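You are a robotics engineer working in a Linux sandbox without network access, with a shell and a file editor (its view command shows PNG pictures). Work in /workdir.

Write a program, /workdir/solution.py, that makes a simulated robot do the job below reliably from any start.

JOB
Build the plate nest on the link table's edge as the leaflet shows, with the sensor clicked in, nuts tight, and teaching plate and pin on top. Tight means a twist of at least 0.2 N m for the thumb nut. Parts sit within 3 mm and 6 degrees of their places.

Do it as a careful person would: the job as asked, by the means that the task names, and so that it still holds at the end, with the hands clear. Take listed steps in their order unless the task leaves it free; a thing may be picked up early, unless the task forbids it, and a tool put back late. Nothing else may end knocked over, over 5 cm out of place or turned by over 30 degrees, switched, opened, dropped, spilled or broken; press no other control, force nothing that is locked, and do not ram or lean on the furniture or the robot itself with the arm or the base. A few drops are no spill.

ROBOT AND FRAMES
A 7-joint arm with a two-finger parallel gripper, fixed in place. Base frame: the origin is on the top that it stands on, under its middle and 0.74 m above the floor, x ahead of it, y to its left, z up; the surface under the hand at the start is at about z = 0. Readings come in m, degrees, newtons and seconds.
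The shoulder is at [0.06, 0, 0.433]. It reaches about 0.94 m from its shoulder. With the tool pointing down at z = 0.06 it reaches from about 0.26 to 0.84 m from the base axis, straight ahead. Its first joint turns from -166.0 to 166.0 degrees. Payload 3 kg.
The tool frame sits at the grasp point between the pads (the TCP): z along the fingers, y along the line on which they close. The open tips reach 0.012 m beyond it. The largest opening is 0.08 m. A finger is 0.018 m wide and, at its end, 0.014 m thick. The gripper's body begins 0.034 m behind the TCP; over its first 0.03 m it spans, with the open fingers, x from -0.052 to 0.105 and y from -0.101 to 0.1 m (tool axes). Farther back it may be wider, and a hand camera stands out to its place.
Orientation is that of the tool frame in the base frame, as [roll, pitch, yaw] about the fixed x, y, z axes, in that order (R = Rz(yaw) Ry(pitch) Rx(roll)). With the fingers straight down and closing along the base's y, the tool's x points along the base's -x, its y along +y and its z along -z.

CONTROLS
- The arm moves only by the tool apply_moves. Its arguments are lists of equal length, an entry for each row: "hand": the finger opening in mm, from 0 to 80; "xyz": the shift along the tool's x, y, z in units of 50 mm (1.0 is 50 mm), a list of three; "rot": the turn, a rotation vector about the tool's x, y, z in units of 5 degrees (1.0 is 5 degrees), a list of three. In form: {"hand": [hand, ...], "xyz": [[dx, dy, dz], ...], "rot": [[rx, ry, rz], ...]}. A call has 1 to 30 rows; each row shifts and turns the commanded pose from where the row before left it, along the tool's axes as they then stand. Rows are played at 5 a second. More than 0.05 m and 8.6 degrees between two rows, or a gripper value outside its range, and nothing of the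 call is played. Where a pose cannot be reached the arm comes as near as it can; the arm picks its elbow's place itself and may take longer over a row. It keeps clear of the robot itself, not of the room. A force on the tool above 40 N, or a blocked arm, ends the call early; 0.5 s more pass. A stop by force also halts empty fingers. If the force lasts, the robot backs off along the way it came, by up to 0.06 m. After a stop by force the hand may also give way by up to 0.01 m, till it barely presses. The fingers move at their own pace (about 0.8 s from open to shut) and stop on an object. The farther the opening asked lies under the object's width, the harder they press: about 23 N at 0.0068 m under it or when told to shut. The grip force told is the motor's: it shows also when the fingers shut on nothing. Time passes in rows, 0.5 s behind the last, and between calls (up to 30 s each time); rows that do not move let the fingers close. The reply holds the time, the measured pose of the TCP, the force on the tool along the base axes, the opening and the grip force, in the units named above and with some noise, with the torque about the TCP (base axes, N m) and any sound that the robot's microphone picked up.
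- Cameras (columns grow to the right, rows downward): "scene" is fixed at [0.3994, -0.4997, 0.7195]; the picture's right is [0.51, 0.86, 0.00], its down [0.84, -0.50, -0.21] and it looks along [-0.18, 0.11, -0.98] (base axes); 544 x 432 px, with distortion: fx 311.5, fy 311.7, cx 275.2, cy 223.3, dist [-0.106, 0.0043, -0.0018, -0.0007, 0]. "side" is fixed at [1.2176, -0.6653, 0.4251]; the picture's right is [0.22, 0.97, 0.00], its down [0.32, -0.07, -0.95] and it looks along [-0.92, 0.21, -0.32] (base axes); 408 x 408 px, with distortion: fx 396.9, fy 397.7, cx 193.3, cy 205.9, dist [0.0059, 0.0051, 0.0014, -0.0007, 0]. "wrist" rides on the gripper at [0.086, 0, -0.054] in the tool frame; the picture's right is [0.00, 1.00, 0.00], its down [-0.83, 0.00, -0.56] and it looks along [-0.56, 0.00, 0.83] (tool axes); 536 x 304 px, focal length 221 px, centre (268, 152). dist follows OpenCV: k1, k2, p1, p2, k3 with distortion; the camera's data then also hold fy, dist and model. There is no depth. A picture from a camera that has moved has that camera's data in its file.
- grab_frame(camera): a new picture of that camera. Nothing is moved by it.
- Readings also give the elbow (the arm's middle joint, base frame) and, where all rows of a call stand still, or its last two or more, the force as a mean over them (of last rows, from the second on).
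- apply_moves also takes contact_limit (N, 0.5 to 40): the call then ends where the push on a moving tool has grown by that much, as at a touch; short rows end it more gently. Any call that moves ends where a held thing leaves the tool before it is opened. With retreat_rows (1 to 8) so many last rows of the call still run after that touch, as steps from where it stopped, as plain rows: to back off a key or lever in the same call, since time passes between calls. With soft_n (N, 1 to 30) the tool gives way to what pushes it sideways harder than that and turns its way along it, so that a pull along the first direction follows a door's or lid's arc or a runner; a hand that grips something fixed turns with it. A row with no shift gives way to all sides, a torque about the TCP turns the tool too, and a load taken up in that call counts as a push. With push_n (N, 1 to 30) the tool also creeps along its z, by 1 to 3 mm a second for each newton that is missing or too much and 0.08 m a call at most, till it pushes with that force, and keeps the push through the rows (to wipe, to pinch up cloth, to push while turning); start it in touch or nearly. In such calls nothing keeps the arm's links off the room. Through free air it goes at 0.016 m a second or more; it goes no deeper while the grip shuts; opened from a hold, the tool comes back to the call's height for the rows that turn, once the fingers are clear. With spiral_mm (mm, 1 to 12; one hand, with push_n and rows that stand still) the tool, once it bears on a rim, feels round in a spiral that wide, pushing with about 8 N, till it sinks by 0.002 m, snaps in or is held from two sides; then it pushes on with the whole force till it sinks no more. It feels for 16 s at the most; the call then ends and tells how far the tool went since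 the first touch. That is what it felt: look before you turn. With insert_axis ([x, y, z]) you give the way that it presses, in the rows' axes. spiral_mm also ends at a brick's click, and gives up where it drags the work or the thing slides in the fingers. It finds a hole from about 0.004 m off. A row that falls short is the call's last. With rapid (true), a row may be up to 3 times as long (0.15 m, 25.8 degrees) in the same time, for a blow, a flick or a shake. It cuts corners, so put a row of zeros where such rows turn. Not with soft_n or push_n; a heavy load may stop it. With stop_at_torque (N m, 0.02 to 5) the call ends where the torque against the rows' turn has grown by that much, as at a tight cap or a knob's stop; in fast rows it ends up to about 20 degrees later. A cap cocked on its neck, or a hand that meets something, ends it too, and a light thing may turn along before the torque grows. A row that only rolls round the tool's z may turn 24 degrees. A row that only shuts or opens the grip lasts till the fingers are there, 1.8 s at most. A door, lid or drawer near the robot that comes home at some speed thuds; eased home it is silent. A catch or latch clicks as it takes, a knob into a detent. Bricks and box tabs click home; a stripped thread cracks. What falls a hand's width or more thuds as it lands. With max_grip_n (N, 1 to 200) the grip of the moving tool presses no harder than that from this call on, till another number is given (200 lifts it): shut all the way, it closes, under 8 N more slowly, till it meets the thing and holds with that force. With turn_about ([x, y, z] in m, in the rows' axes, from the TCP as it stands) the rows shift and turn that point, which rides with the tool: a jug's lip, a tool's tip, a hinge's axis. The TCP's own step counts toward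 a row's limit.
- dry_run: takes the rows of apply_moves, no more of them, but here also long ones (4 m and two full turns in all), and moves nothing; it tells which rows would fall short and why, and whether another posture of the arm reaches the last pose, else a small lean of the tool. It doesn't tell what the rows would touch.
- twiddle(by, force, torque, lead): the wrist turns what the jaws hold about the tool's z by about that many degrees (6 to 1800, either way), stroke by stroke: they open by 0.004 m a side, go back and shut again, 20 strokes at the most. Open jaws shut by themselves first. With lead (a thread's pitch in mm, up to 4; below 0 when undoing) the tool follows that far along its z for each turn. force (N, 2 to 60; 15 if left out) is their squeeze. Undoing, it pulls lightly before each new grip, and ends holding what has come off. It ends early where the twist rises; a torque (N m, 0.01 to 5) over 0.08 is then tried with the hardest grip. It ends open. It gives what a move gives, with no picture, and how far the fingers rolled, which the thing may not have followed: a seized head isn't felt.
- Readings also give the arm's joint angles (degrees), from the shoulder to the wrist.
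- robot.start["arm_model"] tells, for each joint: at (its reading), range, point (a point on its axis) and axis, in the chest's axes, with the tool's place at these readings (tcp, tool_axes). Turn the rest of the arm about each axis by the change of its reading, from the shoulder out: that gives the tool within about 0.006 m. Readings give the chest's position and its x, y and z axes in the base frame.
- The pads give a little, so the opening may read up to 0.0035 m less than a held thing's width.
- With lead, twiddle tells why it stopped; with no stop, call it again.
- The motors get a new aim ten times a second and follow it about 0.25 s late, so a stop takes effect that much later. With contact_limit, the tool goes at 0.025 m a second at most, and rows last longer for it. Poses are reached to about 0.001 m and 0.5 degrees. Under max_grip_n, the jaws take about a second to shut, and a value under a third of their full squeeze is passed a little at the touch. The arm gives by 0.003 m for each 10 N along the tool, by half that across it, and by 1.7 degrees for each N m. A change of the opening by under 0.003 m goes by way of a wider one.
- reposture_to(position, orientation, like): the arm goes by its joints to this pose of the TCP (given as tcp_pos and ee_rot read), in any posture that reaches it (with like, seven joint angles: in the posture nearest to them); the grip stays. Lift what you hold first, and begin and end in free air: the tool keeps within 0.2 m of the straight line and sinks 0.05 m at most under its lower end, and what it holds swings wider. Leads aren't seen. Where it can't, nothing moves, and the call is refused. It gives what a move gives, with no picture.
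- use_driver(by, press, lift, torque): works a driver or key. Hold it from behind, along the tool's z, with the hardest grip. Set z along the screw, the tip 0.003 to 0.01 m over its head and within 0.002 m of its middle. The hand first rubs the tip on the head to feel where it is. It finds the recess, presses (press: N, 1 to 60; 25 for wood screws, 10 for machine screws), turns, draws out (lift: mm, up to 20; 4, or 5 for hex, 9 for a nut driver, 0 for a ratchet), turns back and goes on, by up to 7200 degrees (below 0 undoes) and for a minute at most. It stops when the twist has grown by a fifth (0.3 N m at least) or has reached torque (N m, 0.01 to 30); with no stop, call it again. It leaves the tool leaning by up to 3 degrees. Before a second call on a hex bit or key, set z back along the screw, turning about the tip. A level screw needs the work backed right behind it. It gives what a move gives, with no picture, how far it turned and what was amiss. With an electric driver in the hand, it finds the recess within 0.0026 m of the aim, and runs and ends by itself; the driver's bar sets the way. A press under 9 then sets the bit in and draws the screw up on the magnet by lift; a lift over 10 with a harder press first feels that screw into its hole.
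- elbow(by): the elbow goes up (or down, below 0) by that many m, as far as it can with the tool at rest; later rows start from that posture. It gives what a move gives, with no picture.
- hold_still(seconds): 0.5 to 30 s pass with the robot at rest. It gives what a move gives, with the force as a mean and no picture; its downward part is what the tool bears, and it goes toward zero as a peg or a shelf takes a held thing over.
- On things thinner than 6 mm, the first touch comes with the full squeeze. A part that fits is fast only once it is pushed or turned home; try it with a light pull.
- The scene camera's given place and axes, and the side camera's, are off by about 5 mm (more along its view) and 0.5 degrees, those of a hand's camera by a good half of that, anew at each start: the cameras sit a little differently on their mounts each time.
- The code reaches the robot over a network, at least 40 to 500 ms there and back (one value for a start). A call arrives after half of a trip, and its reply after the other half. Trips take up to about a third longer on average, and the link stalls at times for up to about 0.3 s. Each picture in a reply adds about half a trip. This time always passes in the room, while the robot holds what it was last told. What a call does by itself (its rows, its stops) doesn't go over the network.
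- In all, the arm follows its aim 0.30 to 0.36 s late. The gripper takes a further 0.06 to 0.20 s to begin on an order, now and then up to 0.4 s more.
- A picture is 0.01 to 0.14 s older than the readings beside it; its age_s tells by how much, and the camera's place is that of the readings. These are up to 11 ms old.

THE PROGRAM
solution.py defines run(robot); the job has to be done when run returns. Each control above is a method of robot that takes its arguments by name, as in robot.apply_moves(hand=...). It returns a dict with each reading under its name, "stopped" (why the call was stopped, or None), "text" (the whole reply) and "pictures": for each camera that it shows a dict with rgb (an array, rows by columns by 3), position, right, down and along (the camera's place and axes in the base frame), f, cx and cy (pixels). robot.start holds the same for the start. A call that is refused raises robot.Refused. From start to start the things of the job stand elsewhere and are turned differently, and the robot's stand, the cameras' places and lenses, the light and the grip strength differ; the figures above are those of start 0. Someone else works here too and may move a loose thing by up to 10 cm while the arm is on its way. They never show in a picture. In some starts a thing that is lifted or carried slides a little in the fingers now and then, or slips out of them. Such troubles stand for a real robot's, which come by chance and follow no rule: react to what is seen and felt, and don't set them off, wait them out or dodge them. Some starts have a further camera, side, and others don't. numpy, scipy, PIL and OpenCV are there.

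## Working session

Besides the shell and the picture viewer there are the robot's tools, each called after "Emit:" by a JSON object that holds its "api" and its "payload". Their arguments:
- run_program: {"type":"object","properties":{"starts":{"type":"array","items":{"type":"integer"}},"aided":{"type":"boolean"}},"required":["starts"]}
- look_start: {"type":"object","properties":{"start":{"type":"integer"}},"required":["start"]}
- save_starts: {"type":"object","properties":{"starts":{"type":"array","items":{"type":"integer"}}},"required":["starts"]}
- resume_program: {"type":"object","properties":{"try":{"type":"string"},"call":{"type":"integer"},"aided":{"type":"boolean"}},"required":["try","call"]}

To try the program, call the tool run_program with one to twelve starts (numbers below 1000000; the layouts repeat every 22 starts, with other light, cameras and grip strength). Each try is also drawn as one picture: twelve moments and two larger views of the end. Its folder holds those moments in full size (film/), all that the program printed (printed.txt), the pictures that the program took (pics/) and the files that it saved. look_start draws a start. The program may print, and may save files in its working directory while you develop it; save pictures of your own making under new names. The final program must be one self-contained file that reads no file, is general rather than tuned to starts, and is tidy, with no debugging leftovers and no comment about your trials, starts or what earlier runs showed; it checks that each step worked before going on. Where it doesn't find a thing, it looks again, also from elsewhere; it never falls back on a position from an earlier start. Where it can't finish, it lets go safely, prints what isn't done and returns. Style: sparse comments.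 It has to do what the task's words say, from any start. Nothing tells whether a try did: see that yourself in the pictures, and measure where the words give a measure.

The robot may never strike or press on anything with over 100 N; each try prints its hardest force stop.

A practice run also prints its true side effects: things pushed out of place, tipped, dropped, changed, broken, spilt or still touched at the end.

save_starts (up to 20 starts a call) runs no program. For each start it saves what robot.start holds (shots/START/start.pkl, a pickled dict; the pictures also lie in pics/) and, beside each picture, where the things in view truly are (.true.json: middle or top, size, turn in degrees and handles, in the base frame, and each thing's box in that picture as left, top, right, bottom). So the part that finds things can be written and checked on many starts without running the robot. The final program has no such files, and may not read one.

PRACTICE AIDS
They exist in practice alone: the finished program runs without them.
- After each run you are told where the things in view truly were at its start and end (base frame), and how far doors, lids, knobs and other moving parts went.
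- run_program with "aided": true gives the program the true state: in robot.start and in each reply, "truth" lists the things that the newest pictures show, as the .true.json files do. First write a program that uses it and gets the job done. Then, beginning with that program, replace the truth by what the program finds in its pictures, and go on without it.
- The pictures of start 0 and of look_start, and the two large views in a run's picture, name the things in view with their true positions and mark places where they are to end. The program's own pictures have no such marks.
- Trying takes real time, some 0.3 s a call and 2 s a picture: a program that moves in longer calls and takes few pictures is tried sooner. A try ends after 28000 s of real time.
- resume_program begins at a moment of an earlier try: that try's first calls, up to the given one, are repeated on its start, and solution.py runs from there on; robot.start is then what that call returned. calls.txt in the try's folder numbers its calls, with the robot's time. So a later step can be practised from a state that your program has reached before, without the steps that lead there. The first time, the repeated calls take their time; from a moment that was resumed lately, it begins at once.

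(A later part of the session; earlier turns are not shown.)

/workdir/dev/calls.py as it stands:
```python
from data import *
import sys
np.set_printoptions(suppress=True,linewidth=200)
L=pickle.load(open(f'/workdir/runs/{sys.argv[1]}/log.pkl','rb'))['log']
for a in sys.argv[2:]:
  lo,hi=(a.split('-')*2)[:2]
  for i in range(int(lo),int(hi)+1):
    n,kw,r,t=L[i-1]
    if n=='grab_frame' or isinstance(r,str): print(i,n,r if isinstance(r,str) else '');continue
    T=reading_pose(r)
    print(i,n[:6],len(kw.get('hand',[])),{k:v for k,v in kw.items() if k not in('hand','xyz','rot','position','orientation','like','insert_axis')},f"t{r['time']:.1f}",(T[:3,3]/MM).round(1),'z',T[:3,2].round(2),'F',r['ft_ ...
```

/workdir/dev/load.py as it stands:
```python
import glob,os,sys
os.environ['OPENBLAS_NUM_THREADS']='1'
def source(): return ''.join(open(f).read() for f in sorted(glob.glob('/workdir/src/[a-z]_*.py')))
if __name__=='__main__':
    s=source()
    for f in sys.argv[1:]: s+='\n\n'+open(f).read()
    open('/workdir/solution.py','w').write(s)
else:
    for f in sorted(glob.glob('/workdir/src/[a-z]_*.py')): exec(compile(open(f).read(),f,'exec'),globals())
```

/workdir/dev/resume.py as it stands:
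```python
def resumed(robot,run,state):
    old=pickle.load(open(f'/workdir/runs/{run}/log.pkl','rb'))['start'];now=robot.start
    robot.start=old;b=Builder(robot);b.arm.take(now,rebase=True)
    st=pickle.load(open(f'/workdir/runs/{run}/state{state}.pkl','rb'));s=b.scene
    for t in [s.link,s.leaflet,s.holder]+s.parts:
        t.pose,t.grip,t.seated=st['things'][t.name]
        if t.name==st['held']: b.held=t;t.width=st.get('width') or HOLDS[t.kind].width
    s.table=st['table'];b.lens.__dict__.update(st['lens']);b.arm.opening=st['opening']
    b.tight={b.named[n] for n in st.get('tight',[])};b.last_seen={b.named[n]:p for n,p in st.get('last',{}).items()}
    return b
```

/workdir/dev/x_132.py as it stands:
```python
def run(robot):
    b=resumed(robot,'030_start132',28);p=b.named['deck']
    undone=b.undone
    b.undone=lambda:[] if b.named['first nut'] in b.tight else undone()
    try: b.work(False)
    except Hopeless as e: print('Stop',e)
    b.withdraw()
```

```bash
cd /workdir && python3 dev/calls.py 031_start132 49-55; python3 - <<'E'
import pickle
L=pickle.load(open('/workdir/runs/031_start132/log.pkl','rb'))['log']
print(L[51][1]);print(L[51][2]['text'])
E
python3 dev/calls.py 030_start132 72-76; grep -h -B2 "passed its limit" runs/0*/notes.txt | cut -c1-120 | head -60; python3 dev/load.py dev/resume.py dev/x_132.py dev/rec.py
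```

```text
49 apply_ 1 {} t178.6 [ 301.5 -304.5  165.9] z [ 0.01 -0.08 -1.  ] F [-0.4, 0.8, 0.1] T [0.0, 0.01, 0.0] gap 40.1  
50 repost 0 {} t183.4 [ 365.6 -418.5   77.8] z [ 0.    0.34 -0.94] F [-0.2, 0.2, 0.7] T [-0.02, -0.03, -0.01] gap 40.1  
51 grab_frame 
52 apply_ 3 {'contact_limit': 6} t187.5 [ 365.2 -395.7   14.9] z [ 0.    0.34 -0.94] F [-0.2, 0.3, -0.4] T [0.0, 0.03, 0.04] gap 40.1  stopped in row 3: the force on the tool passed its limit at 
53 grab_frame 
54 apply_ 2 {} t189.7 [ 365.1 -395.6   15. ] z [ 0.    0.34 -0.94] F [0.0, 0.0, 0.3] T [-0.01, 0.02, -0.01] gap 26.1  
55 apply_ 5 {'contact_limit': 15} t193.1 [ 365.6 -395.8   67. ] z [ 0.    0.34 -0.94] F [0.1, -0.7, -0.4] T [-0.02, -0.03, -0.01] gap 26.1  
{'hand': [39.8, 39.8, 39.8], 'xyz': [[0.0019917, 0.0048129, 0.4007249], [0.0, 0.0, 0.9], [0.0, 0.0, 0.0]], 'rot': [[-8e-07, -1.1e-06, -3e-07], [0.0, 0.0, 0.0], [0.0, 0.0, 0.0]], 'contact_limit': 6}
time: 187.5
tcp_pos: [0.3652, -0.3957, 0.0149]
ee_rot: [180.0, -20.0, 89.9]
ft_force: [-0.2, 0.3, -0.4]
wrist_torque: [0.0, 0.03, 0.04]
finger_gap: 0.0401
finger_force: 0.0
joint angles: [-55.2, 48.0, 0.9, 115.6, 19.4, 34.4, 17.8]
elbow: [0.2275, -0.2374, 0.5874]
joints allow a turn about the tool's z of: [120.0, -280.0]
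chest position: [0.0001, -0.0, 0.4329]
chest axes: [[1.0, 0.0, 0.0], [0.0, 1.0, 0.0], [0.0, 0.0, 1.0]]
stops so far: 1, the hardest at 40 N
stopped in row 3: the force on the tool passed its limit at 40 N (the readings are from after the stop); the commanded pose is now the measured one
72 repost 0 {} t178.1 [ 366.  -418.8   77.8] z [ 0.    0.35 -0.94] F [-0.3, 0.5, 0.1] T [-0.05, 0.03, -0.04] gap 39.8  
73 grab_frame 
74 apply_ 3 {'contact_limit': 6} t182.3 [ 366.9 -396.2   16.6] z [ 0.    0.34 -0.94] F [-0.6, -0.2, 0.6] T [0.01, 0.0, -0.01] gap 39.8  
75 grab_frame 
76 apply_ 2 {} t184.5 [ 367.1 -396.4   16.8] z [ 0.    0.34 -0.94] F [-0.7, 1.2, 0.6] T [0.0, 0.0, 0.02] gap 25.9  
[41] STOP apply_moves stopped in row 12: the force on the tool changed by as much as was asked; the commanded pose now l
[41] touch t 300.0 off [-0.1  0.5  1.1] F [-0.8, -0.5, 0.2] T [0.03, 0.0, -0.01] gap 0.0 j7 -24.4 
[42] STOP apply_moves stopped in row 5: the force on the tool passed its limit at 40 N (the readings are from after the 
--
[15] STOP apply_moves stopped in row 1: the force on the tool passed its limit at 40 N (the readings are from after the 
--
[64] hover deck e0.71 c0.78 px1120 at [  34.4 -192.2   -0. ] up1.00 [ 0.6  0.3 -0. ]
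[67] STOP apply_moves stopped in row 7: the force on the tool changed by as much as was asked; the commanded pose now li
[68] STOP apply_moves stopped in row 7: the force on the tool passed its limit at 40 N (the readings are from after the 
--
[74] hover deck e0.69 c0.78 px1124 at [  34.3 -192.9   -0. ] up1.00 [-0.1 -0.3 -0. ]
[77] STOP apply_moves stopped in row 6: the force on the tool changed by as much as was asked; the commanded pose now li
[78] STOP apply_moves stopped in row 8: the force on the tool passed its limit at 40 N (the readings are from after the 
--
[84] hover deck e0.72 c0.72 px1329 at [  33.7 -194.    -0. ] up1.00 [ 0.1  0.2 -0. ]
[87] STOP apply_moves stopped in row 6: the force on the tool changed by as much as was asked; the commanded pose now li
[88] STOP apply_moves stopped in row 7: the force on the tool passed its limit at 40 N (the readings are from after the 
--
[94] hover deck e0.72 c0.73 px1325 at [  33.3 -195.1   -0. ] up1.00 [ 0.1 -0.  -0. ]
[97] STOP apply_moves stopped in row 6: the force on the tool changed by as much as was asked; the commanded pose now li
[98] STOP apply_moves stopped in row 7: the force on the tool passed its limit at 40 N (the readings are from after the 
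--
[104] hover deck e0.73 c0.73 px1338 at [  31.1 -195.5   -0. ] up1.00 [-0.3 -0.2 -0. ]
[107] STOP apply_moves stopped in row 6: the force on the tool changed by as much as was asked; the commanded pose now l
[108] STOP apply_moves stopped in row 24: the force on the tool passed its limit at 40 N (the readings are from after th
--
[79] hover spacer e0.73 c0.98 px599 at [492.4 296.2  -0. ] up1.00 [-0. -0. -0.]
[81] at spacer e0.69 c0.98 px1406 at [492.1 296.2  -0.5] up1.00 [-0.3 -0.  -0.5]
[82] STOP apply_moves stopped in row 1: the force on the tool passed its limit at 40 N (the readings are from after the 
--
[128] PLAN spacer 0.5 (0, 0)
[132] hover spacer e0.32 c0.41 px581 at [  58.4 -309.9    0. ] up1.00 [ 0.  -0.2  0. ]
[133] STOP apply_moves stopped in row 2: the force on the tool passed its limit at 40 N (the readings are from after the
--
[27] hover deck e0.70 c0.83 px1133 at [173.3 239.5  -0. ] up1.00 [ 0.3 -1.3 -0. ]
[30] STOP apply_moves stopped in row 6: the force on the tool changed by as much as was asked; the commanded pose now li
[31] STOP apply_moves stopped in row 15: the force on the tool passed its limit at 40 N (the readings are from after the
--
[41] hover sensor e0.42 c0.97 px193 at [613.4 -27.6   7.8] up0.00 [ 0.3 -0.2 -0. ]
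[44] STOP apply_moves stopped in row 7: the force on the tool changed by as much as was asked; the commanded pose now li
[45] STOP apply_moves stopped in row 26: the force on the tool passed its limit at 40 N (the readings are from after the
--
[535] at pin e0.22 c0.63 px78 at [ 365.  -491.9    0.8] up0.74 [0.  0.1 0. ] arm [-0.6 -1.4  0.3]
[536] gap 14.9 25.7
[537] STOP apply_moves stopped in row 5: the force on the tool passed its limit at 55 N (the readings are from after the
--
[181] hover second nut e0.48 c0.97 px207 at [ 203.1 -486.5    0. ] up1.00 1 [-0.6  0.9  0. ]
[183] at second nut e0.48 c0.99 px523 at [ 2.031e+02 -4.868e+02 -1.000e-01] up1.00 [ 0.  -0.3 -0.1] arm [-1.1  0.5  1.9]
[184] STOP apply_moves stopped in row 1: the force on the tool passed its limit at 40 N (the readings are from after the
--
[48] OUT first nut 3.6 (False, (20, -3, 0), 0.0) None
[51] hover first nut e0.48 c0.97 px160 at [ 366.  -392.3    0. ] up1.00 1 [ 0.2  0.1 -0. ]
[52] STOP apply_moves stopped in row 3: the force on the tool passed its limit at 40 N (the readings are from after the 
```

Emit:
{"api": "resume_program", "payload": {"try": "030_start132", "call": 28}}

```text
start 132: the program ran to its end; ended at 566 s after 211 calls; force stops 0; side effects: none; picture: runs/032_start132/film.png
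truly, at the start (base frame, m): height spacer middle [0.059, -0.31, 0.009], turned -179.0 degrees; nest deck middle [0.035, -0.192, 0.005], turned -176.0 degrees; corner guide middle [0.68, -0.52, 0.022], turned -105.0 degrees; corner guide middle [0.622, -0.535, 0.022], turned -26.0 degrees; corner guide middle [0.426, -0.524, 0.022], turned -104.0 degrees; corner guide middle [0.471, -0.556, 0.022], turned -5.0 degrees; teaching plate middle [0.542, -0.298, 0.015], turned -16.0 degrees; teaching pin middle [0.398, -0.444, 0.025], turned -105.0 degrees; plate sensor middle [0.727, -0.307, 0.018], turned 177.0 degrees; thumb nut middle [0.203, -0.487, 0.009], turned 57.0 degrees; thumb nut middle [0.366, -0.393, 0.009], turned -44.0 degrees; leaflet middle [0.368, -0.11, 0.133], turned -2.0 degrees
truly, at the end (base frame, m): height spacer middle [0.3, -0.35, 0.061], turned 180.0 degrees; nest deck middle [0.055, -0.108, 0.005], turned 179.0 degrees; corner guide middle [0.68, -0.52, 0.022], turned -105.0 degrees; corner guide middle [0.622, -0.535, 0.022], turned -26.0 degrees; corner guide middle [0.426, -0.524, 0.022], turned -104.0 degrees; corner guide middle [0.471, -0.556, 0.022], turned -5.0 degrees; teaching plate middle [0.542, -0.298, 0.015], turned -16.0 degrees; teaching pin middle [0.398, -0.444, 0.025], turned -105.0 degrees; plate sensor middle [0.3, -0.35, 0.063], turned -153.0 degrees; thumb nut middle [0.203, -0.487, 0.009], turned 57.0 degrees; thumb nut middle [0.3, -0.54, 0.009], turned 61.0 degrees; leaflet middle [0.368, -0.11, 0.133], turned -2.0 degrees; parts holder middle [0.6, -0.43, 0.01], turned 0.0 degrees
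Trying again: the deck was missed.
Trying again: the deck cannot be reached.
Trying again: the deck is not where it was.
Stop the deck is nowhere to be seen
cpu 141 real 514 calls 211
```

```bash
cd /workdir && ls runs | tail -8 && ls src dev bak && wc -l src/*.py && cat runs/032*/notes.txt | tail -60
```

```text
030_start140
030_start141
030_start142
030_start143
030_start144
030_start154
031_start132
032_start132
bak:
solution_028.py
src_018
src_019
src_021
src_024
src_026
src_027
src_030
src_prewrap

dev:
base.py
calls.py
cam0.npy
crop.py
data.py
draw.py
ed.py
fake.py
final.py
final_out.py
l14.npy
load.py
measure.py
montage.py
off.py
ortho.py
rec.py
resume.py
scenes.py
show.py
survey.py
t1.py
t10.py
t11.py
t12.py
t13.py
t14.py
t15.py
t16.py
t17.py
t18.py
t19.py
t2.py
t20.py
t21.py
t22.py
t23.py
t24.py
t25.py
t26.py
t27.py
t28.py
t29.py
t3.py
t30.py
t31.py
t32.py
t33.py
t34.py
t35.py
t36.py
t4.py
t5.py
t6.py
t7.py
t8.py
t9.py
topdown.py
truth.py
x_132.py
x_at.py
x_cfg.py
x_drop.py
x_many.py
x_nut.py
x_push.py
x_refuse.py
x_settle.py
x_survey.py
x_turned.py

src:
a_geom.py
b_parts.py
c_arm.py
d_view.py
e_find.py
f_room.py
g_look.py
h_plan.py
i_build.py
   235 src/a_geom.py
   148 src/b_parts.py
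   145 src/c_arm.py
   292 src/d_view.py
   277 src/e_find.py
    92 src/f_room.py
   206 src/g_look.py
   356 src/h_plan.py
   563 src/i_build.py
  2314 total
[92] hover spacer e0.83 c0.97 px583 at [  58.5 -309.3   -0. ] up1.00 1 [-0.6  0.5 -0. ]
[94] at spacer e0.77 c0.93 px1338 at [  58.8 -309.3   -0.5] up1.00 [ 0.3 -0.  -0.5] arm [1.4 1.5 1.3]
[95] gap 43.7 21.0
[99] grip  e0.72 [0.4, 0.1, -0.2, -0.1, -0.2, -0.0] e0.72 [0.3, 0.1, -0.1, -0.1, -0.2, -0.0] e0.72 [0.4, 0.1, -0.2, -0.1, -0.3, -0.0]
[99] base link table e0.63 c0.82 px915 at [ 300.4 -349.2   -0.9] up1.00 [ 0.5  0.6 -0.8]
[101] STOP apply_moves stopped in row 4: it sank and bears again, or is held from two sides; the commanded pose is now the measured one
[101] press [-0.7 -0.9  0.5] []
[104] seat spacer e0.47 c0.97 px472 at [ 300.1 -350.4   51.4] up1.00 [ 0.2 -0.4 -0.3] 1.0 proud e0.57 [-0.5  0.   3.3]
[104] deck None
[107] deck None
[109] deck None
[111] deck None
[114] deck None
[117] deck None
[119] deck None
[124] deck None
[129] deck None
[132] deck None
[134] deck None
[136] deck e0.18 c0.33 px260 at [136.  -90.9   0. ] up1.00
[136] PLAN deck inf None
[136] OUT deck inf None None
[136] PLAN deck inf None
[136] OUT deck inf None None
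[136] NUDGE deck slide None
[136] NUDGE deck nip None
[136] NUDGE deck push None
[136] TROUBLE the deck cannot be reached
[136] deck e0.18 c0.33 px260 at [136.  -90.9   0. ] up1.00
[136] deck None
[138] deck None
[140] deck None
[142] deck None
[144] deck e0.28 c0.51 px539 at [ 192.8 -135.    58.2] up0.79
[146] deck None
[148] deck e0.26 c0.48 px399 at [-42.5 -88.5   0. ] up1.00
[151] deck e0.25 c0.51 px499 at [-42.8 -88.4   0. ] up1.00
[153] deck None
[156] deck None
[158] deck e0.62 c0.74 px685 at [ 191.2 -162.8   85.7] up0.33
[160] deck e0.62 c0.74 px685 at [ 191.2 -162.8   85.7] up0.33
[162] deck e0.62 c0.74 px685 at [ 191.2 -162.8   85.7] up0.33
[162] PLAN deck 5.6 ((-10, 10, 0), 0.0)
[166] hover deck e0.01 c0.54 px3070 at [ 188.9 -164.8   85.7] up0.35 3 [-2.3 -2.  -0. ]
[166] TROUBLE the deck is not where it was
[166] deck None
[169] deck e0.15 c0.85 px437 at [ 181.7 -131.3   35.4] up0.86
[171] deck None
[173] deck None
[178] deck None
[183] deck None
[185] deck None
[187] deck None
[189] deck None
[193] deck None
[197] deck None
[199] deck None
[201] deck None
[205] deck None
[208] deck None
```

```bash
cd /workdir && diff -r bak/src_030 src
```

```text
diff -r bak/src_030/e_find.py src/e_find.py
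57c57
<     """How well a pose agrees with the pictures: enough to be sure, likely, or present where it was expected."""
---
>     """How well a pose agrees with the pictures: sure or likely when found; present or gone where it was expected."""
70a71
>         self.gone = self.edge < 0.12 and self.colour < 0.2
144,145c145,147
<         return self.inland(centre)[0] > -0.01 and all(
<             t.bulk.depth(apply(inverse(t.pose), points)).min() > -3.5 * MM - t.berth for t in self.known(thing))
---
>         gaps = {t: t.bulk.depth(apply(inverse(t.pose), points)).min() + t.berth for t in self.known(thing)}
>         gaps[self.stand] += min(0.2 * thing.shape.radius, 20 * MM)
>         return self.inland(centre)[0] > -0.01 and min(gaps.values()) > -3.5 * MM
diff -r bak/src_030/h_plan.py src/h_plan.py
283c283
<         """A pinch on the part, and the moves to drag it by."""
---
>         """A pinch on the part, and the moves to drag it by. At a middling lean the pads would ride up the taper."""
287c287
<         options = [(grasp.cost + self.reaching(grasp), grasp) for grasp in grasps]
---
>         options = [(grasp.cost + self.reaching(grasp), grasp) for grasp in grasps if not 15 < lean(grasp.tool) < 33]
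diff -r bak/src_030/i_build.py src/i_build.py
55a56,60
>     def miss(self, part, grasp, reason):
>         self.scene.bumps.append(grasp.tool)
>         self.views = []
>         self.lose(part, reason)
> 
89c94
<                 if fit.edge < 0.12 and fit.colour < 0.2:
---
>                 if fit.gone:
127,130c132,133
<             self.scene.bumps.append(grasp.tool)
<             self.lose(part, 'could not be got at')
<         self.look()
<         others = self.scene.known(part)
---
>             self.miss(part, grasp, 'could not be got at')
>         view, others = self.look(), self.scene.known(part)
134c137,139
<         if not best.present:
---
>         newest = Fit(part, best.pose, [view], others)
>         if not best.present or (newest.gone and newest.pixels > 150):
>             self.views = [view]
147,148c152
<             self.scene.bumps.append(grasp.tool)
<             self.lose(part, 'was missed')
---
>             self.miss(part, grasp, 'was missed')
```

```bash
cd /workdir && python3 dev/final.py write; cat src/i_build.py
```

```text
unused __repr__
2287 lines; 0 over 120; longest 120


# ---------------------------------------------------------------- building

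PITCH = 1 * MM / (2 * np.pi)
TIGHT, ENOUGH = 0.28, 0.23  # N m; a weak grip slips before the first


def loose(part):
    """The further leeway of a part that leans on something."""
    return leeway_of(0, 0, 2, 3, 3, 0) * (part.slant(part.pose) > 0.5 * DEG)


class Builder(Explorer):
    def __init__(self, robot):
        super().__init__(robot)
        self.named = {part.name: part for part in self.scene.parts}
        self.tight = set()

    def seat(self, part):
        """The thing that a part goes onto, and the part's place in that thing's frame."""
        rank = [other for other in self.scene.parts if other.kind == part.kind].index(part)
        if part.kind == 'guide':
            i, j = CORNERS[rank]
            socket = shift(i * GUIDE_X * MM, j * GUIDE_Y * MM, -2 * MM)
            return self.named['deck'], socket @ turn(z=np.arctan2(j, i) - 45 * DEG)
        if part.kind == 'nut':
            height = DECK_Z if part in self.tight else THREAD_Z
            return self.scene.link, shift(SIDES[rank] * STUD_X * MM, 0, height * MM)
        if part.kind == 'plate':
            return self.named['deck'], shift(z=31.2 * MM)
        if part.kind == 'pin':
            return self.named['plate'], shift(z=10.8 * MM)
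        return self.scene.link, shift(z={'sensor': LINK_Z, 'spacer': BRACKET_Z, 'deck': DECK_Z - 10}[part.kind] * MM)

    def goal(self, part):
        base, local = self.seat(part)
        return (base.pose if base.seated or base is self.scene.link else self.goal(base)) @ local

    def planner(self, part, *absent):
        return Planner(self.scene, self.arm.model, part, self.scene.known(part, *absent))

    def planner_in_turn(self, part, tidied=False):
        """A planner that sees the parts before this one in their places; unless tidied, also where they lie now."""
        earlier = [other for other in self.scene.parts[:self.scene.parts.index(part)] if not other.seated]
        things = self.scene.known(part, *earlier * tidied) + [other.at(self.goal(other)) for other in earlier]
        return Planner(self.scene, self.arm.model, part, things)

    def forget(self, part):
        self.last_seen[part], part.pose, part.seated = part.centre, None, False

    def lose(self, part, reason):
        self.forget(part)
        raise Trouble(f'the {part} {reason}')

    def miss(self, part, grasp, reason):
        self.scene.bumps.append(grasp.tool)
        self.views = []
        self.lose(part, reason)

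    def find(self, part):
        """Looks for a part, first in its seat if it was last seen near there."""
        last, goal = self.last_seen.get(part), self.goal(part)
        if last is not None and part is self.undone()[0] and np.linalg.norm((last - goal[:3, 3])[:2]) < 0.04:
            part.pose = goal
            fit = self.look_closer(part) and self.seat_fit(part, leeway_of(3, 3, 3, 4, 4, 4))
            note('in seat?', fit)
            there = bool(fit) and fit.edge > 0.36 and fit.present
            part.seated = there and part.kind != 'sensor' and self.home(part, fit)
            part.pose = goal if part.seated else fit.pose if there else None
        found = self.survey([part], self.scene.link.centre if last is None else last, 0.12, fallen=True)
        self.last_seen.pop(part, None)
        return found

    def neighbours(self, part):
        """The loose parts close to a part, the nearest first."""
        apart = {t: distance(t.pose, part.pose) for t in self.scene.known(part) if t in self.scene.parts}
        return sorted((t for t in apart if apart[t] < 0.15 and not t.seated), key=apart.get)

    def look_again(self, part):
        """Corrects the places of a part and its loose neighbours by a new picture; tells how far the part was off."""
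        earlier = [] if part.standing(part.pose) else self.scene.nearest(self.views, part.centre)[:2]
        self.views = []
        views, before = [self.look()], part.pose

        def nearby(thing):
            moves = disc(8 * MM, 2 * MM)
            return search(thing, [thing.pose], moves, 2 * MM, views, self.scene.known(thing), LYING + loose(thing))

        for thing in self.neighbours(part):
            if views[0].shows(apply(thing.pose, thing.spots), self.scene.known(thing)).mean() > 0.8:
                fit = nearby(thing)
                thing.pose = fit.pose if fit.present and fit.edge > 0.35 else thing.pose
                if fit.gone:
                    note('GONE', thing, fit)
                    self.forget(thing)
        others, leeway = self.scene.known(part), LYING + loose(part)
        fits = [nearby(part), polish(part, before, views, others, leeway)]
        if max(fit.edge for fit in fits) < 0.27:
            elsewhere = self.scene.fits(part, views, False)
            fits += [fit for fit in elsewhere if fit.edge > 0.35 and self.scene.room_for(part, fit.pose)]
        fit = max(fits, key=lambda fit: (fit.present, fit.score))
        if earlier:
            joints = [polish(part, pose, earlier + views, others, leeway, spread=3) for pose in (before, fit.pose)]
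            joint = max(joints, key=lambda joint: joint.score)
            if judge(part, joint.pose, views, others)[0] > 0.7 * fit.edge:
                fit, self.views = joint, earlier + views
        note('hover', part, fit, len(self.views), ((fit.pose - before)[:3, 3] / MM).round(1))
        if not fit.present:
            self.scene.letdowns.append((part.kind, part.centre))
            self.lose(part, 'is not where it was')
        part.pose = fit.pose
        return part.pose @ inverse(before)

    def holding(self):
        return self.arm.gap > self.held.width - 6

    def check_hold(self):
        if not self.holding():
            raise Trouble(f'the {self.held} has left the fingers')

    def close_in(self, part, grasp, cost):
        """Gets the fingers round a part, provided that the grasp still has a finite cost after a close look."""
        arm = self.arm
        self.travel(grasp.tool @ grasp.approach[0], grasp.opening, grasp.like)
        planned, grasp.tool = grasp.tool, self.look_again(part) @ grasp.tool
        if distance(planned, grasp.tool) > 5 * MM or angle_between(planned, grasp.tool) > 20 * DEG \
                or cost(self.planner(part), grasp) == np.inf:
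            raise Replan
        free = arm.play([grasp.tool @ grasp.approach[1], grasp.tool, grasp.tool], grasp.opening, contact_limit=6)
        if not free and distance(arm.pose, grasp.tool) > 2.5 * MM:
            self.miss(part, grasp, 'could not be got at')
        view, others = self.look(), self.scene.known(part)
        fit = polish(part, part.pose, self.views, others, leeway_of(2, 2, 0.6, 0.01, 0.01, 3) + loose(part))
        note('at', part, fit, ((fit.pose - part.pose)[:3, 3] / MM).round(1), 'arm', ((inverse(grasp.tool) @ arm.pose)[:3, 3] / MM).round(1))
        best = best_way_round(part, fit, self.views, others, LYING + loose(part), 0.06)
        newest = Fit(part, best.pose, [view], others)
        if not best.present or (newest.gone and newest.pixels > 150):
            self.views = [view]
            self.lose(part, 'is not between the fingers')
        part.pose = best.pose
        if best is not fit:
            note('other way', best)
            raise Trouble(f'the {part} lies another way round')

    def grab(self, part, grasp, cost):
        arm = self.arm
        self.close_in(part, grasp, cost)
        if not arm.play([arm.aim] * 2, 0) or abs(arm.gap - grasp.width + 0.5) > 3.5:
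            note('gap', arm.gap)
            arm.grip(max(grasp.opening, arm.gap + 3))
            self.miss(part, grasp, 'was missed')
        note('gap', round(arm.gap, 1), arm.reading['finger_force'])
        seen, middle = shift(y=grasp.offset) @ inverse(arm.pose) @ part.pose, apply(grasp.grip, part.shape.centre)
        swing = about(middle, turn(y=rotvec(seen @ inverse(grasp.grip))[1]))
        part.grip = shift(*(apply(seen, part.shape.centre) - middle) * (1, 0, 1)) @ swing @ grasp.grip
        self.held, self.views, part.seated, part.width = part, [], False, grasp.width

    def take(self, part, grasp):
        self.grab(part, grasp, Planner.taking)
        start = raised(self.arm.aim, 2 * MM)
        out = shift(*grasp.exit) @ start
        self.move([start, out, raised(out, 0.05)], step=0.02, contact_limit=15)
        self.check_hold()

    def check_grip(self, view):
        """Finds how the held part sits in the fingers; it may have slid down or swung."""
        part, tool, others = self.held, self.arm.pose, self.scene.known(self.held)
        self.check_hold()
        firm, steps = leeway_of(1, 1, 0.5, 1, 1, 1.5), np.arange(-12, 13, 2) * MM
        swings = [tool @ turn(y=angle * DEG) @ part.grip for angle in range(-24, 25, 4)]
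        sags = grid([0], [0], np.arange(-15, -1, 1.5) * MM)
        fits = [(0.0, polish(part, part.pose, [view], others, firm)),
                (0.06, search(part, [part.pose], sags, 1.5 * MM, [view], others, firm)),
                (0.17, search(part, swings, grid(steps, [0], steps) @ tool[:3, :3].T, 2 * MM, [view], others,
                              leeway_of(3, 0.7, 3, 1, 5, 1.5), tool[:3, :3]))]
        fit = fits[np.argmax([fit.edge - handicap for handicap, fit in fits])][1]
        note('grip', 'SLID' * (fit is not fits[0][1]), *[f'e{f.edge:.2f} {twist_of(inverse(tool) @ f.pose, part.grip, part)}' for _, f in fits])
        part.pose, part.grip = fit.pose, inverse(tool) @ fit.pose

    def let_go(self, part):
        arm = self.arm
        self.held, self.views = None, []
        self.scene.give_berth(wide=True)
        part.pose = arm.pose @ part.grip
        self.move([arm.aim], part.width + 8)
        self.move([raised(arm.aim, 2 * MM), backed(raised(arm.aim, 2 * MM), 0.055)], step=0.02)

    def set_down(self, part, goal):
        self.travel(raised(goal @ inverse(part.grip), 0.03))
        self.check_grip(self.look())
        tool, early = goal @ inverse(part.grip), 3 * MM + 0.1 * part.shape.radius
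        self.move([raised(tool, 0.02), raised(tool, early + 3 * MM)], contact_limit=5)
        self.arm.play([raised(tool, -3 * MM)], step=1.5 * MM, contact_limit=2.5)
        note('down', ((self.arm.pose - tool)[:3, 3] / MM).round(1))
        self.check_hold()
        if self.arm.pose[2, 3] > tool[2, 3] + early:
            raise Trouble(f'the {part} did not come down on the table')
        self.let_go(part)
        part.pose = goal
        if part.slant(goal) > 2 * DEG:
            self.forget(part)
        elif not upright(goal):
            self.look_closer(part)

    def line_up(self, part, goal):
        """Brings the held part just over its seat, by one picture of both; gives the tool's pose when it is in."""
        base, entry = self.seat(part)[0], ENTRY[part.kind] * MM
        self.travel(raised(goal @ inverse(part.grip), entry + 0.02))
        for _ in range(3):
            view, expected = self.look(), goal @ inverse(part.grip)
            self.check_grip(view)
            seen = polish(base, base.pose, [view], self.scene.known(base), leeway_of(1.2, 1.2, 1, 0.2, 0.2, 1))
            tool = seen.pose @ inverse(base.pose) @ goal @ inverse(part.grip)
            note('base', base, seen, ((seen.pose - base.pose)[:3, 3] / MM).round(1))
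            if distance(tool, expected) < 2.5 * MM and angle_between(tool, expected) < 3 * DEG:
                break
            if self.planner(part).leaving(part, goal, entry) == np.inf:
                raise Trouble(f'the {part} sits awry in the fingers')
            self.move([raised(tool, entry + 0.012)] * 3, contact_limit=6)
        self.move([raised(tool, entry + 6 * MM), raised(tool, entry + 2.5 * MM)], step=6 * MM)
        return tool

    def insert(self, part, goal):
        arm, tool = self.arm, self.line_up(part, goal)
        arm.sounds = []
        for _ in range(4):
            before = arm.pose[2, 3]
            arm.press(7 if part.kind == 'nut' else 11, spiral_mm=4)
            short = arm.pose[2, 3] - tool[2, 3]
            note('press', ((arm.pose - tool)[:3, 3] / MM).round(1), arm.sounds)
            self.check_hold()
            if short < 2.2 * MM or before - arm.pose[2, 3] < 1.5 * MM:
                break
        if short > 3 * MM and not (part.kind == 'sensor' and 'snap' in arm.sounds[-1:]):
            raise Trouble(f'the {part} does not go in')
        if part.kind == 'sensor' and not self.clicked():
            raise Trouble('the sensor does not click in')
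        self.let_go(part)
        part.pose = self.goal(part)
        self.check_seat(part)

    def clicked(self):
        """Whether the sensor was heard to snap in, or else holds against a light pull."""
        arm = self.arm
        if 'snap' not in arm.sounds[-1:]:
            arm.press(22)
            arm.play([raised(arm.aim, 1.5 * MM)] * 3)
        if 'snap' in arm.sounds[-1:]:
            return True
        holds = not arm.play([raised(arm.aim, 5 * MM)], step=0.5 * MM, contact_limit=2.5)
        arm.press(11)
        return holds or 'snap' in arm.sounds[-1:]

    def seat_fit(self, part, leeway):
        """How the part sits in its seat, or on the way down to it."""
        others, goal = self.scene.known(part), self.goal(part)
        moves = grid([0], [0], np.arange(3, ENTRY[part.kind] + 5, 1.5) * MM)
        down = polish(part, goal, self.views, others, leeway_of(0.7, 0.7, 1, 1.5, 1.5, 2))
        proud = search(part, [goal], moves, 1.5 * MM, self.views, others, leeway)
        note('seat', part, down, ((down.pose - goal)[:3, 3] / MM).round(1), round(angle_between(down.pose, goal) / DEG, 1), f'proud e{proud.edge:.2f}', ((proud.pose - goal)[:3, 3] / MM).round(1))
        return best_way_round(part, proud if down.edge < 0.65 * proud.edge else down, self.views, others, leeway,
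                              0.1 if part.kind == 'nut' else 0.05)

    def home(self, part, fit):
        goal = self.goal(part)
        off = (fit.pose - goal)[:3, 3]
        plain = fit.edge > (0.14 if part.colour == 'steel' else 0.24)
        return plain and max(np.hypot(*off[:2]), off[2]) < 2.5 * MM and angle_between(fit.pose, goal) < 4.5 * DEG

    def check_seat(self, part, afresh=False):
        """Looks whether the part is in its place; in doubt, also from other sides."""
        part.pose = self.goal(part)
        overhead = unit(self.lens.camera(self.arm.pose)[:3, 3] - part.centre)[2] > 0.55
        for attempt in range(3):
            if (overhead and not afresh and not attempt) or not self.look_closer(part):
                self.look()
            fit = self.seat_fit(part, leeway_of(1, 1, 3, 2, 2, 2))
            part.seated = self.home(part, fit)
            if part.seated:
                return
        if fit.edge < 0.3:
            self.lose(part, 'is not in its place')
        part.pose = fit.pose
        raise Trouble(f'the {part} is not right down in its place')

    def tighten(self, nut):
        """Spins a nut down its stud in strokes, slowly for the last turn, then step by step up to the torque."""
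        arm, link = self.arm, self.scene.link
        seat = link.pose @ shift(*self.seat(nut)[1][:2, 3], DECK_Z * MM)
        yaw, stroke = self.planner(nut).stroke(seat)
        if stroke < 40 * DEG:
            raise Hopeless('there is no room to turn the nuts')
        left = max(nut.pose[2, 3] - seat[2, 3], 0)

        def tool(angle):
            return tool_pose(seat[:3, 3] + (NUT_GRIP + max(left, 0)) * UP, yaw - angle)

        self.travel(raised(tool(0), 0.035), NUT_OPEN + 4)
        self.move([tool(0)] * 2, contact_limit=6)
        angle, stalls, strains = 0.0, 0, 0
        while left > -4 * MM and stalls < 30:
            if angle > stroke - 5 * DEG:
                self.move([arm.aim], NUT_OPEN)
                self.move([tool(angle)])
                arm.roll(-angle, 0, 23 * DEG)
                angle = 0.0
            if arm.opening:
                self.move([arm.aim], 0)
                if abs(arm.gap - HOLDS['nut'].width) > 4:
                    self.move([arm.aim], NUT_OPEN)
                    self.lose(nut, 'is not on its stud')
            before = arm.aim
            if stalls:
                step = 4 * DEG
                arm.roll(step, 0, 2.5 * DEG)
            else:
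                fast = left > 1 * MM
                step = min(stroke - angle, (left - 0.9 * MM) / PITCH if fast else 140 * DEG)
                if not arm.roll(step, PITCH * step, (23 if fast else 5) * DEG, stop_at_torque=0.12):
                    step, stalls = (rotvec(inverse(before) @ arm.aim)[2] + 0.3) % (2 * np.pi) - 0.3, -3
            angle, left, torque = angle + step, left - PITCH * step, arm.reading['wrist_torque'][2]
            note('turn', round(step / DEG), f'left {left / MM:.1f}', torque, ((arm.pose - tool(angle))[:3, 3] / MM).round(1), arm.reading['ft_force'], arm.reading.get('heard', ''))
            nut.pose = raised(seat, max(left, 0))
            strains += torque > 0.19
            if torque >= np.interp(strains, (4, 12), (TIGHT, ENOUGH)):
                break
            stalls = stalls + 1 if stalls < 0 or torque > 0.09 else 0
        self.move([arm.aim], NUT_OPEN + 4)
        self.move([raised(arm.aim, 0.05)], step=0.02)
        self.views = []
        self.tight.add(nut)
        try:
            self.check_seat(nut)
            if torque < ENOUGH:
                raise Trouble(f'the {nut} does not get tight')
        except Trouble:
            self.tight.remove(nut)
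            nut.seated = nut.pose is not None
            raise

    def reach_for(self, part, tool):
        """Shuts the fingers short of a pose by the part, and corrects that pose by a close look."""
        self.travel(backed(tool, HOVER), 30)
        corrected = self.look_again(part) @ tool
        if distance(corrected, tool) > 4 * MM:
            raise Replan
        self.move([self.arm.aim], 0)
        return corrected

    def leave(self, part, moved):
        """Takes the fingertips away from a part that they have moved."""
        part.pose, self.views = shift(*moved[:2, 3]) @ part.pose, []
        self.forget(part)
        clear = shift(*-2 * MM * unit(moved[:3, 3])) @ raised(self.arm.aim, 5 * MM)
        self.move([clear, backed(clear, HOVER)], step=0.02)

    def slide(self, part, tool, way):
        """Draws a part along the table under a fingertip."""
        arm, tool = self.arm, self.reach_for(part, tool)
        self.move([raised(tool, 0.02), raised(tool, 6 * MM)], contact_limit=5)
        arm.play([raised(tool, -4 * MM)], step=1.5 * MM, contact_limit=3)
        arm.press(8, way * min(1, 0.1 / np.linalg.norm(way)))
        note('slid', ((arm.pose - tool)[:3, 3] / MM).round(1), (way / MM).round())
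        self.leave(part, arm.pose - tool)

    def nip(self, part, grasp, way):
        """Draws a part along the table in a light pinch."""
        arm = self.arm
        self.close_in(part, grasp, Planner.reaching)
        drop = min(3 * MM - apply(part.pose, part.shape.corners)[:, 2].min(), 0)
        if arm.play([arm.aim] * 4, 0, max_grip_n=7) and arm.gap > 3:
            there = shift(*way) @ raised(arm.aim, 0.5 * MM)
            arm.play([there, raised(there, drop)], step=0.01, contact_limit=8)
        note('nipped', arm.gap, ((arm.pose - grasp.tool)[:3, 3] / MM).round(1), (way / MM).round())
        arm.grip(min(arm.gap + 12, grasp.opening), max_grip_n=200)
        self.leave(part, arm.pose - grasp.tool)

    def push(self, part, tool, way):
        arm, tool = self.arm, self.reach_for(part, tool)
        if arm.play([backed(tool, 0.03), backed(tool, 0.01), tool], contact_limit=5):
            arm.play([shift(*way) @ tool], step=5 * MM, contact_limit=8)
        note('pushed', ((arm.pose - tool)[:3, 3] / MM).round(1), (way / MM).round())
        self.leave(part, arm.pose - tool)

    def drag(self, part, grasp, moves):
        """Draws a part along the table by a corner."""
        self.grab(part, grasp, Planner.reaching)
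        start = raised(self.arm.aim, 0.5 * MM)
        self.arm.play([move @ start for move in moves[::-2][::-1]])
        note('dragged', self.arm.gap, self.arm.reading['ft_force'])
        self.let_go(part)
        self.look_again(part)

    def bring_out(self, part, direct=np.inf):
        """Moves a part to where it will be handy, if that is safer than the direct way; tells whether it did."""
        now, later, seat, stuck = self.planner(part), self.planner_in_turn(part), self.goal(part), direct == np.inf
        plan = now.to_stopover(part.pose, np.eye(4), later, seat, min(direct - 2.5, 14))
        sides = [rest for rest in part.rests if abs(rest[2, 2]) < 0.5]
        if stuck and sides and not plan.grasp and not upright(part.pose):
            side = max(sides, key=lambda rest: rest[2, :3] @ part.pose[2, :3])
            plan = now.to_stopover(part.pose, side, later, seat, 14)
        drag = now.drag(part.pose, later, seat) if min(direct, plan.cost) > 9 else None
        note('OUT', part, round(plan.cost, 1), plan.grasp and (plan.grasp.tows, plan.grasp.family[2:], plan.grasp.offset), drag and ('drag', drag[0].family, twist_of(drag[1][-1] @ part.pose, part.pose, part)))
        if drag:
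            self.drag(part, *drag)
        elif plan.grasp:
            self.take(part, plan.grasp)
            self.set_down(part, plan.goal)
        return bool(drag or plan.grasp)

    def nudge(self, part):
        """Shifts a part that cannot be lifted from where it is; tells whether it did."""
        now, later = self.planner(part), self.planner_in_turn(part)
        slide = functools.partial(now.slide, seat=self.goal(part))
        for act, plan in ((self.slide, slide), (self.nip, now.nip), (self.push, now.push)):
            steps = plan(part.pose, later)
            note('NUDGE', part, act.__name__, steps and (round(lean(getattr(steps[0], 'tool', steps[0]))), (steps[1] / MM).round()))
            if steps:
                act(part, *steps)
                return True
        return False

    def make_room(self, part):
        """Moves a loose neighbour that keeps the hand from a part; tells whether it did."""
        blocking = (other for other in self.neighbours(part)[:3] if self.planner(part, other).takes(part.pose))
        return any(self.bring_out(other) for other in blocking)

    def clear_way(self):
        """Parts that would be hard to take in their turn are moved out before the nest stands in the way."""
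        for part in self.scene.parts[2:]:
            if part.pose is not None and not part.seated:
                direct = self.planner_in_turn(part, tidied=True).to_seat(part.pose, self.goal(part)).cost
                if direct > 6.5 and not self.bring_out(part, direct) and direct == np.inf:
                    if self.make_room(part):
                        self.bring_out(part)
                    else:
                        self.nudge(part)

    def advance(self, part):
        """One step towards having the part in its place."""
        if part.seated:
            return self.tighten(part)
        if part.pose is None:
            if not self.find(part):
                raise Hopeless(f'the {part} is nowhere to be seen')
            return None
        plan = self.planner(part).to_seat(part.pose, self.goal(part))
        note('PLAN', part, round(plan.cost, 1), plan.grasp and (plan.grasp.family[2:], plan.grasp.offset))
        if plan.cost > 7 and self.bring_out(part, plan.cost):
            return None
        if plan.grasp:
            self.take(part, plan.grasp)
            return self.insert(part, plan.goal)
        if self.make_room(part):
            return None
        if self.scene.wide:
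            return self.scene.give_berth(wide=False)
        if self.nudge(part):
            return None
        self.scene.letdowns.append((part.kind, part.centre))
        return self.lose(part, 'cannot be reached')

    def back_off(self):
        """Gets the hand, and what it still holds, into free space."""
        arm, part = self.arm, self.held
        if part:
            part.pose = arm.pose @ part.grip
            if not self.holding():
                self.held, self.views = None, []
                self.forget(part)
        for _ in range(4):
            if self.room().margin(arm.pose, arm.gap, self.held) > 13 * MM:
                break
            arm.play([raised(arm.aim, 0.025) if self.held else backed(arm.aim, 0.025)], step=0.0125)

    def put_away(self):
        """Sets the held part down in the open."""
        part = self.held
        planner = self.planner(part)
        for rest in part.rests:
            for stop, _ in planner.stopovers(self.arm.pose[:3, 3], rest):
                cost, goal = planner.best_leaving(part, stop, 0)
                if cost < 7:
                    return self.set_down(part, goal)
        raise Hopeless(f'there is no place to set the {part} down')

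    def deliver(self, again):
        """For a part still in hand after a trouble: to its seat once more if it is due, else onto the table."""
        part = self.held
        self.check_grip(self.look())
        cost, goal = self.planner(part).best_leaving(part, self.goal(part), ENTRY[part.kind] * MM)
        if again and part is self.undone()[0] and part.width == HOLDS[part.kind].width and cost < 9:
            self.insert(part, goal)
        else:
            self.put_away()
            if part.kind == 'plate' and part is self.undone()[0]:
                self.review_guides()

    def review_guides(self):
        for guide in self.scene.parts:
            if guide.kind == 'guide':
                self.views = []
                self.check_seat(guide, afresh=True)

    def undone(self):
        return [part for part in self.scene.parts if not part.seated or (part.kind == 'nut' and part not in self.tight)]

    def build(self):
        self.explore()
        self.work(False)

    def work(self, cleared):
        tries = collections.Counter()
        while self.undone():
            part = self.undone()[0]
            tries[part] += 1
            self.patience = PATIENCE if tries[part] == 1 else self.patience
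            if tries[part] > 30:
                raise Hopeless(f'the {part} could not be fitted')
            checkpoint(self)
            try:
                if self.held:
                    self.deliver(tries[part] % 3)
                elif set(self.last_seen) - {part}:
                    self.find(next(lost for lost in self.last_seen if lost is not part))
                elif not cleared:
                    self.clear_way()
                    cleared = True
                else:
                    self.advance(part)
            except Replan:
                continue
            except Trouble as trouble:
                print(f'Trying again: {trouble}.')
                note('TROUBLE', trouble)
                self.back_off()

    def withdraw(self):
        """Sets down what the hand still holds, in the open or else straight below, and gets the hand clear."""
        arm, self.patience = self.arm, PATIENCE
        self.back_off()
        try:
            if self.held:
                self.put_away()
        except (Hopeless, Trouble, self.robot.Refused):
            if self.held and self.holding():
                arm.play([raised(arm.aim, -arm.aim[2, 3])], contact_limit=3)
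                arm.grip(arm.gap + 8)
            self.held = None
        self.back_off()
        arm.play([raised(arm.aim, 0.06)], step=0.02)


def run(robot):
    builder = Builder(robot)
    try:
        builder.build()
    except (Hopeless, Trouble, robot.Refused) as reason:
        print(f'Stopping: {reason}.')
    builder.withdraw()
    undone = builder.undone()
    print('Not done: ' + ', '.join(map(str, undone)) if undone else 'The plate nest is built.')
```

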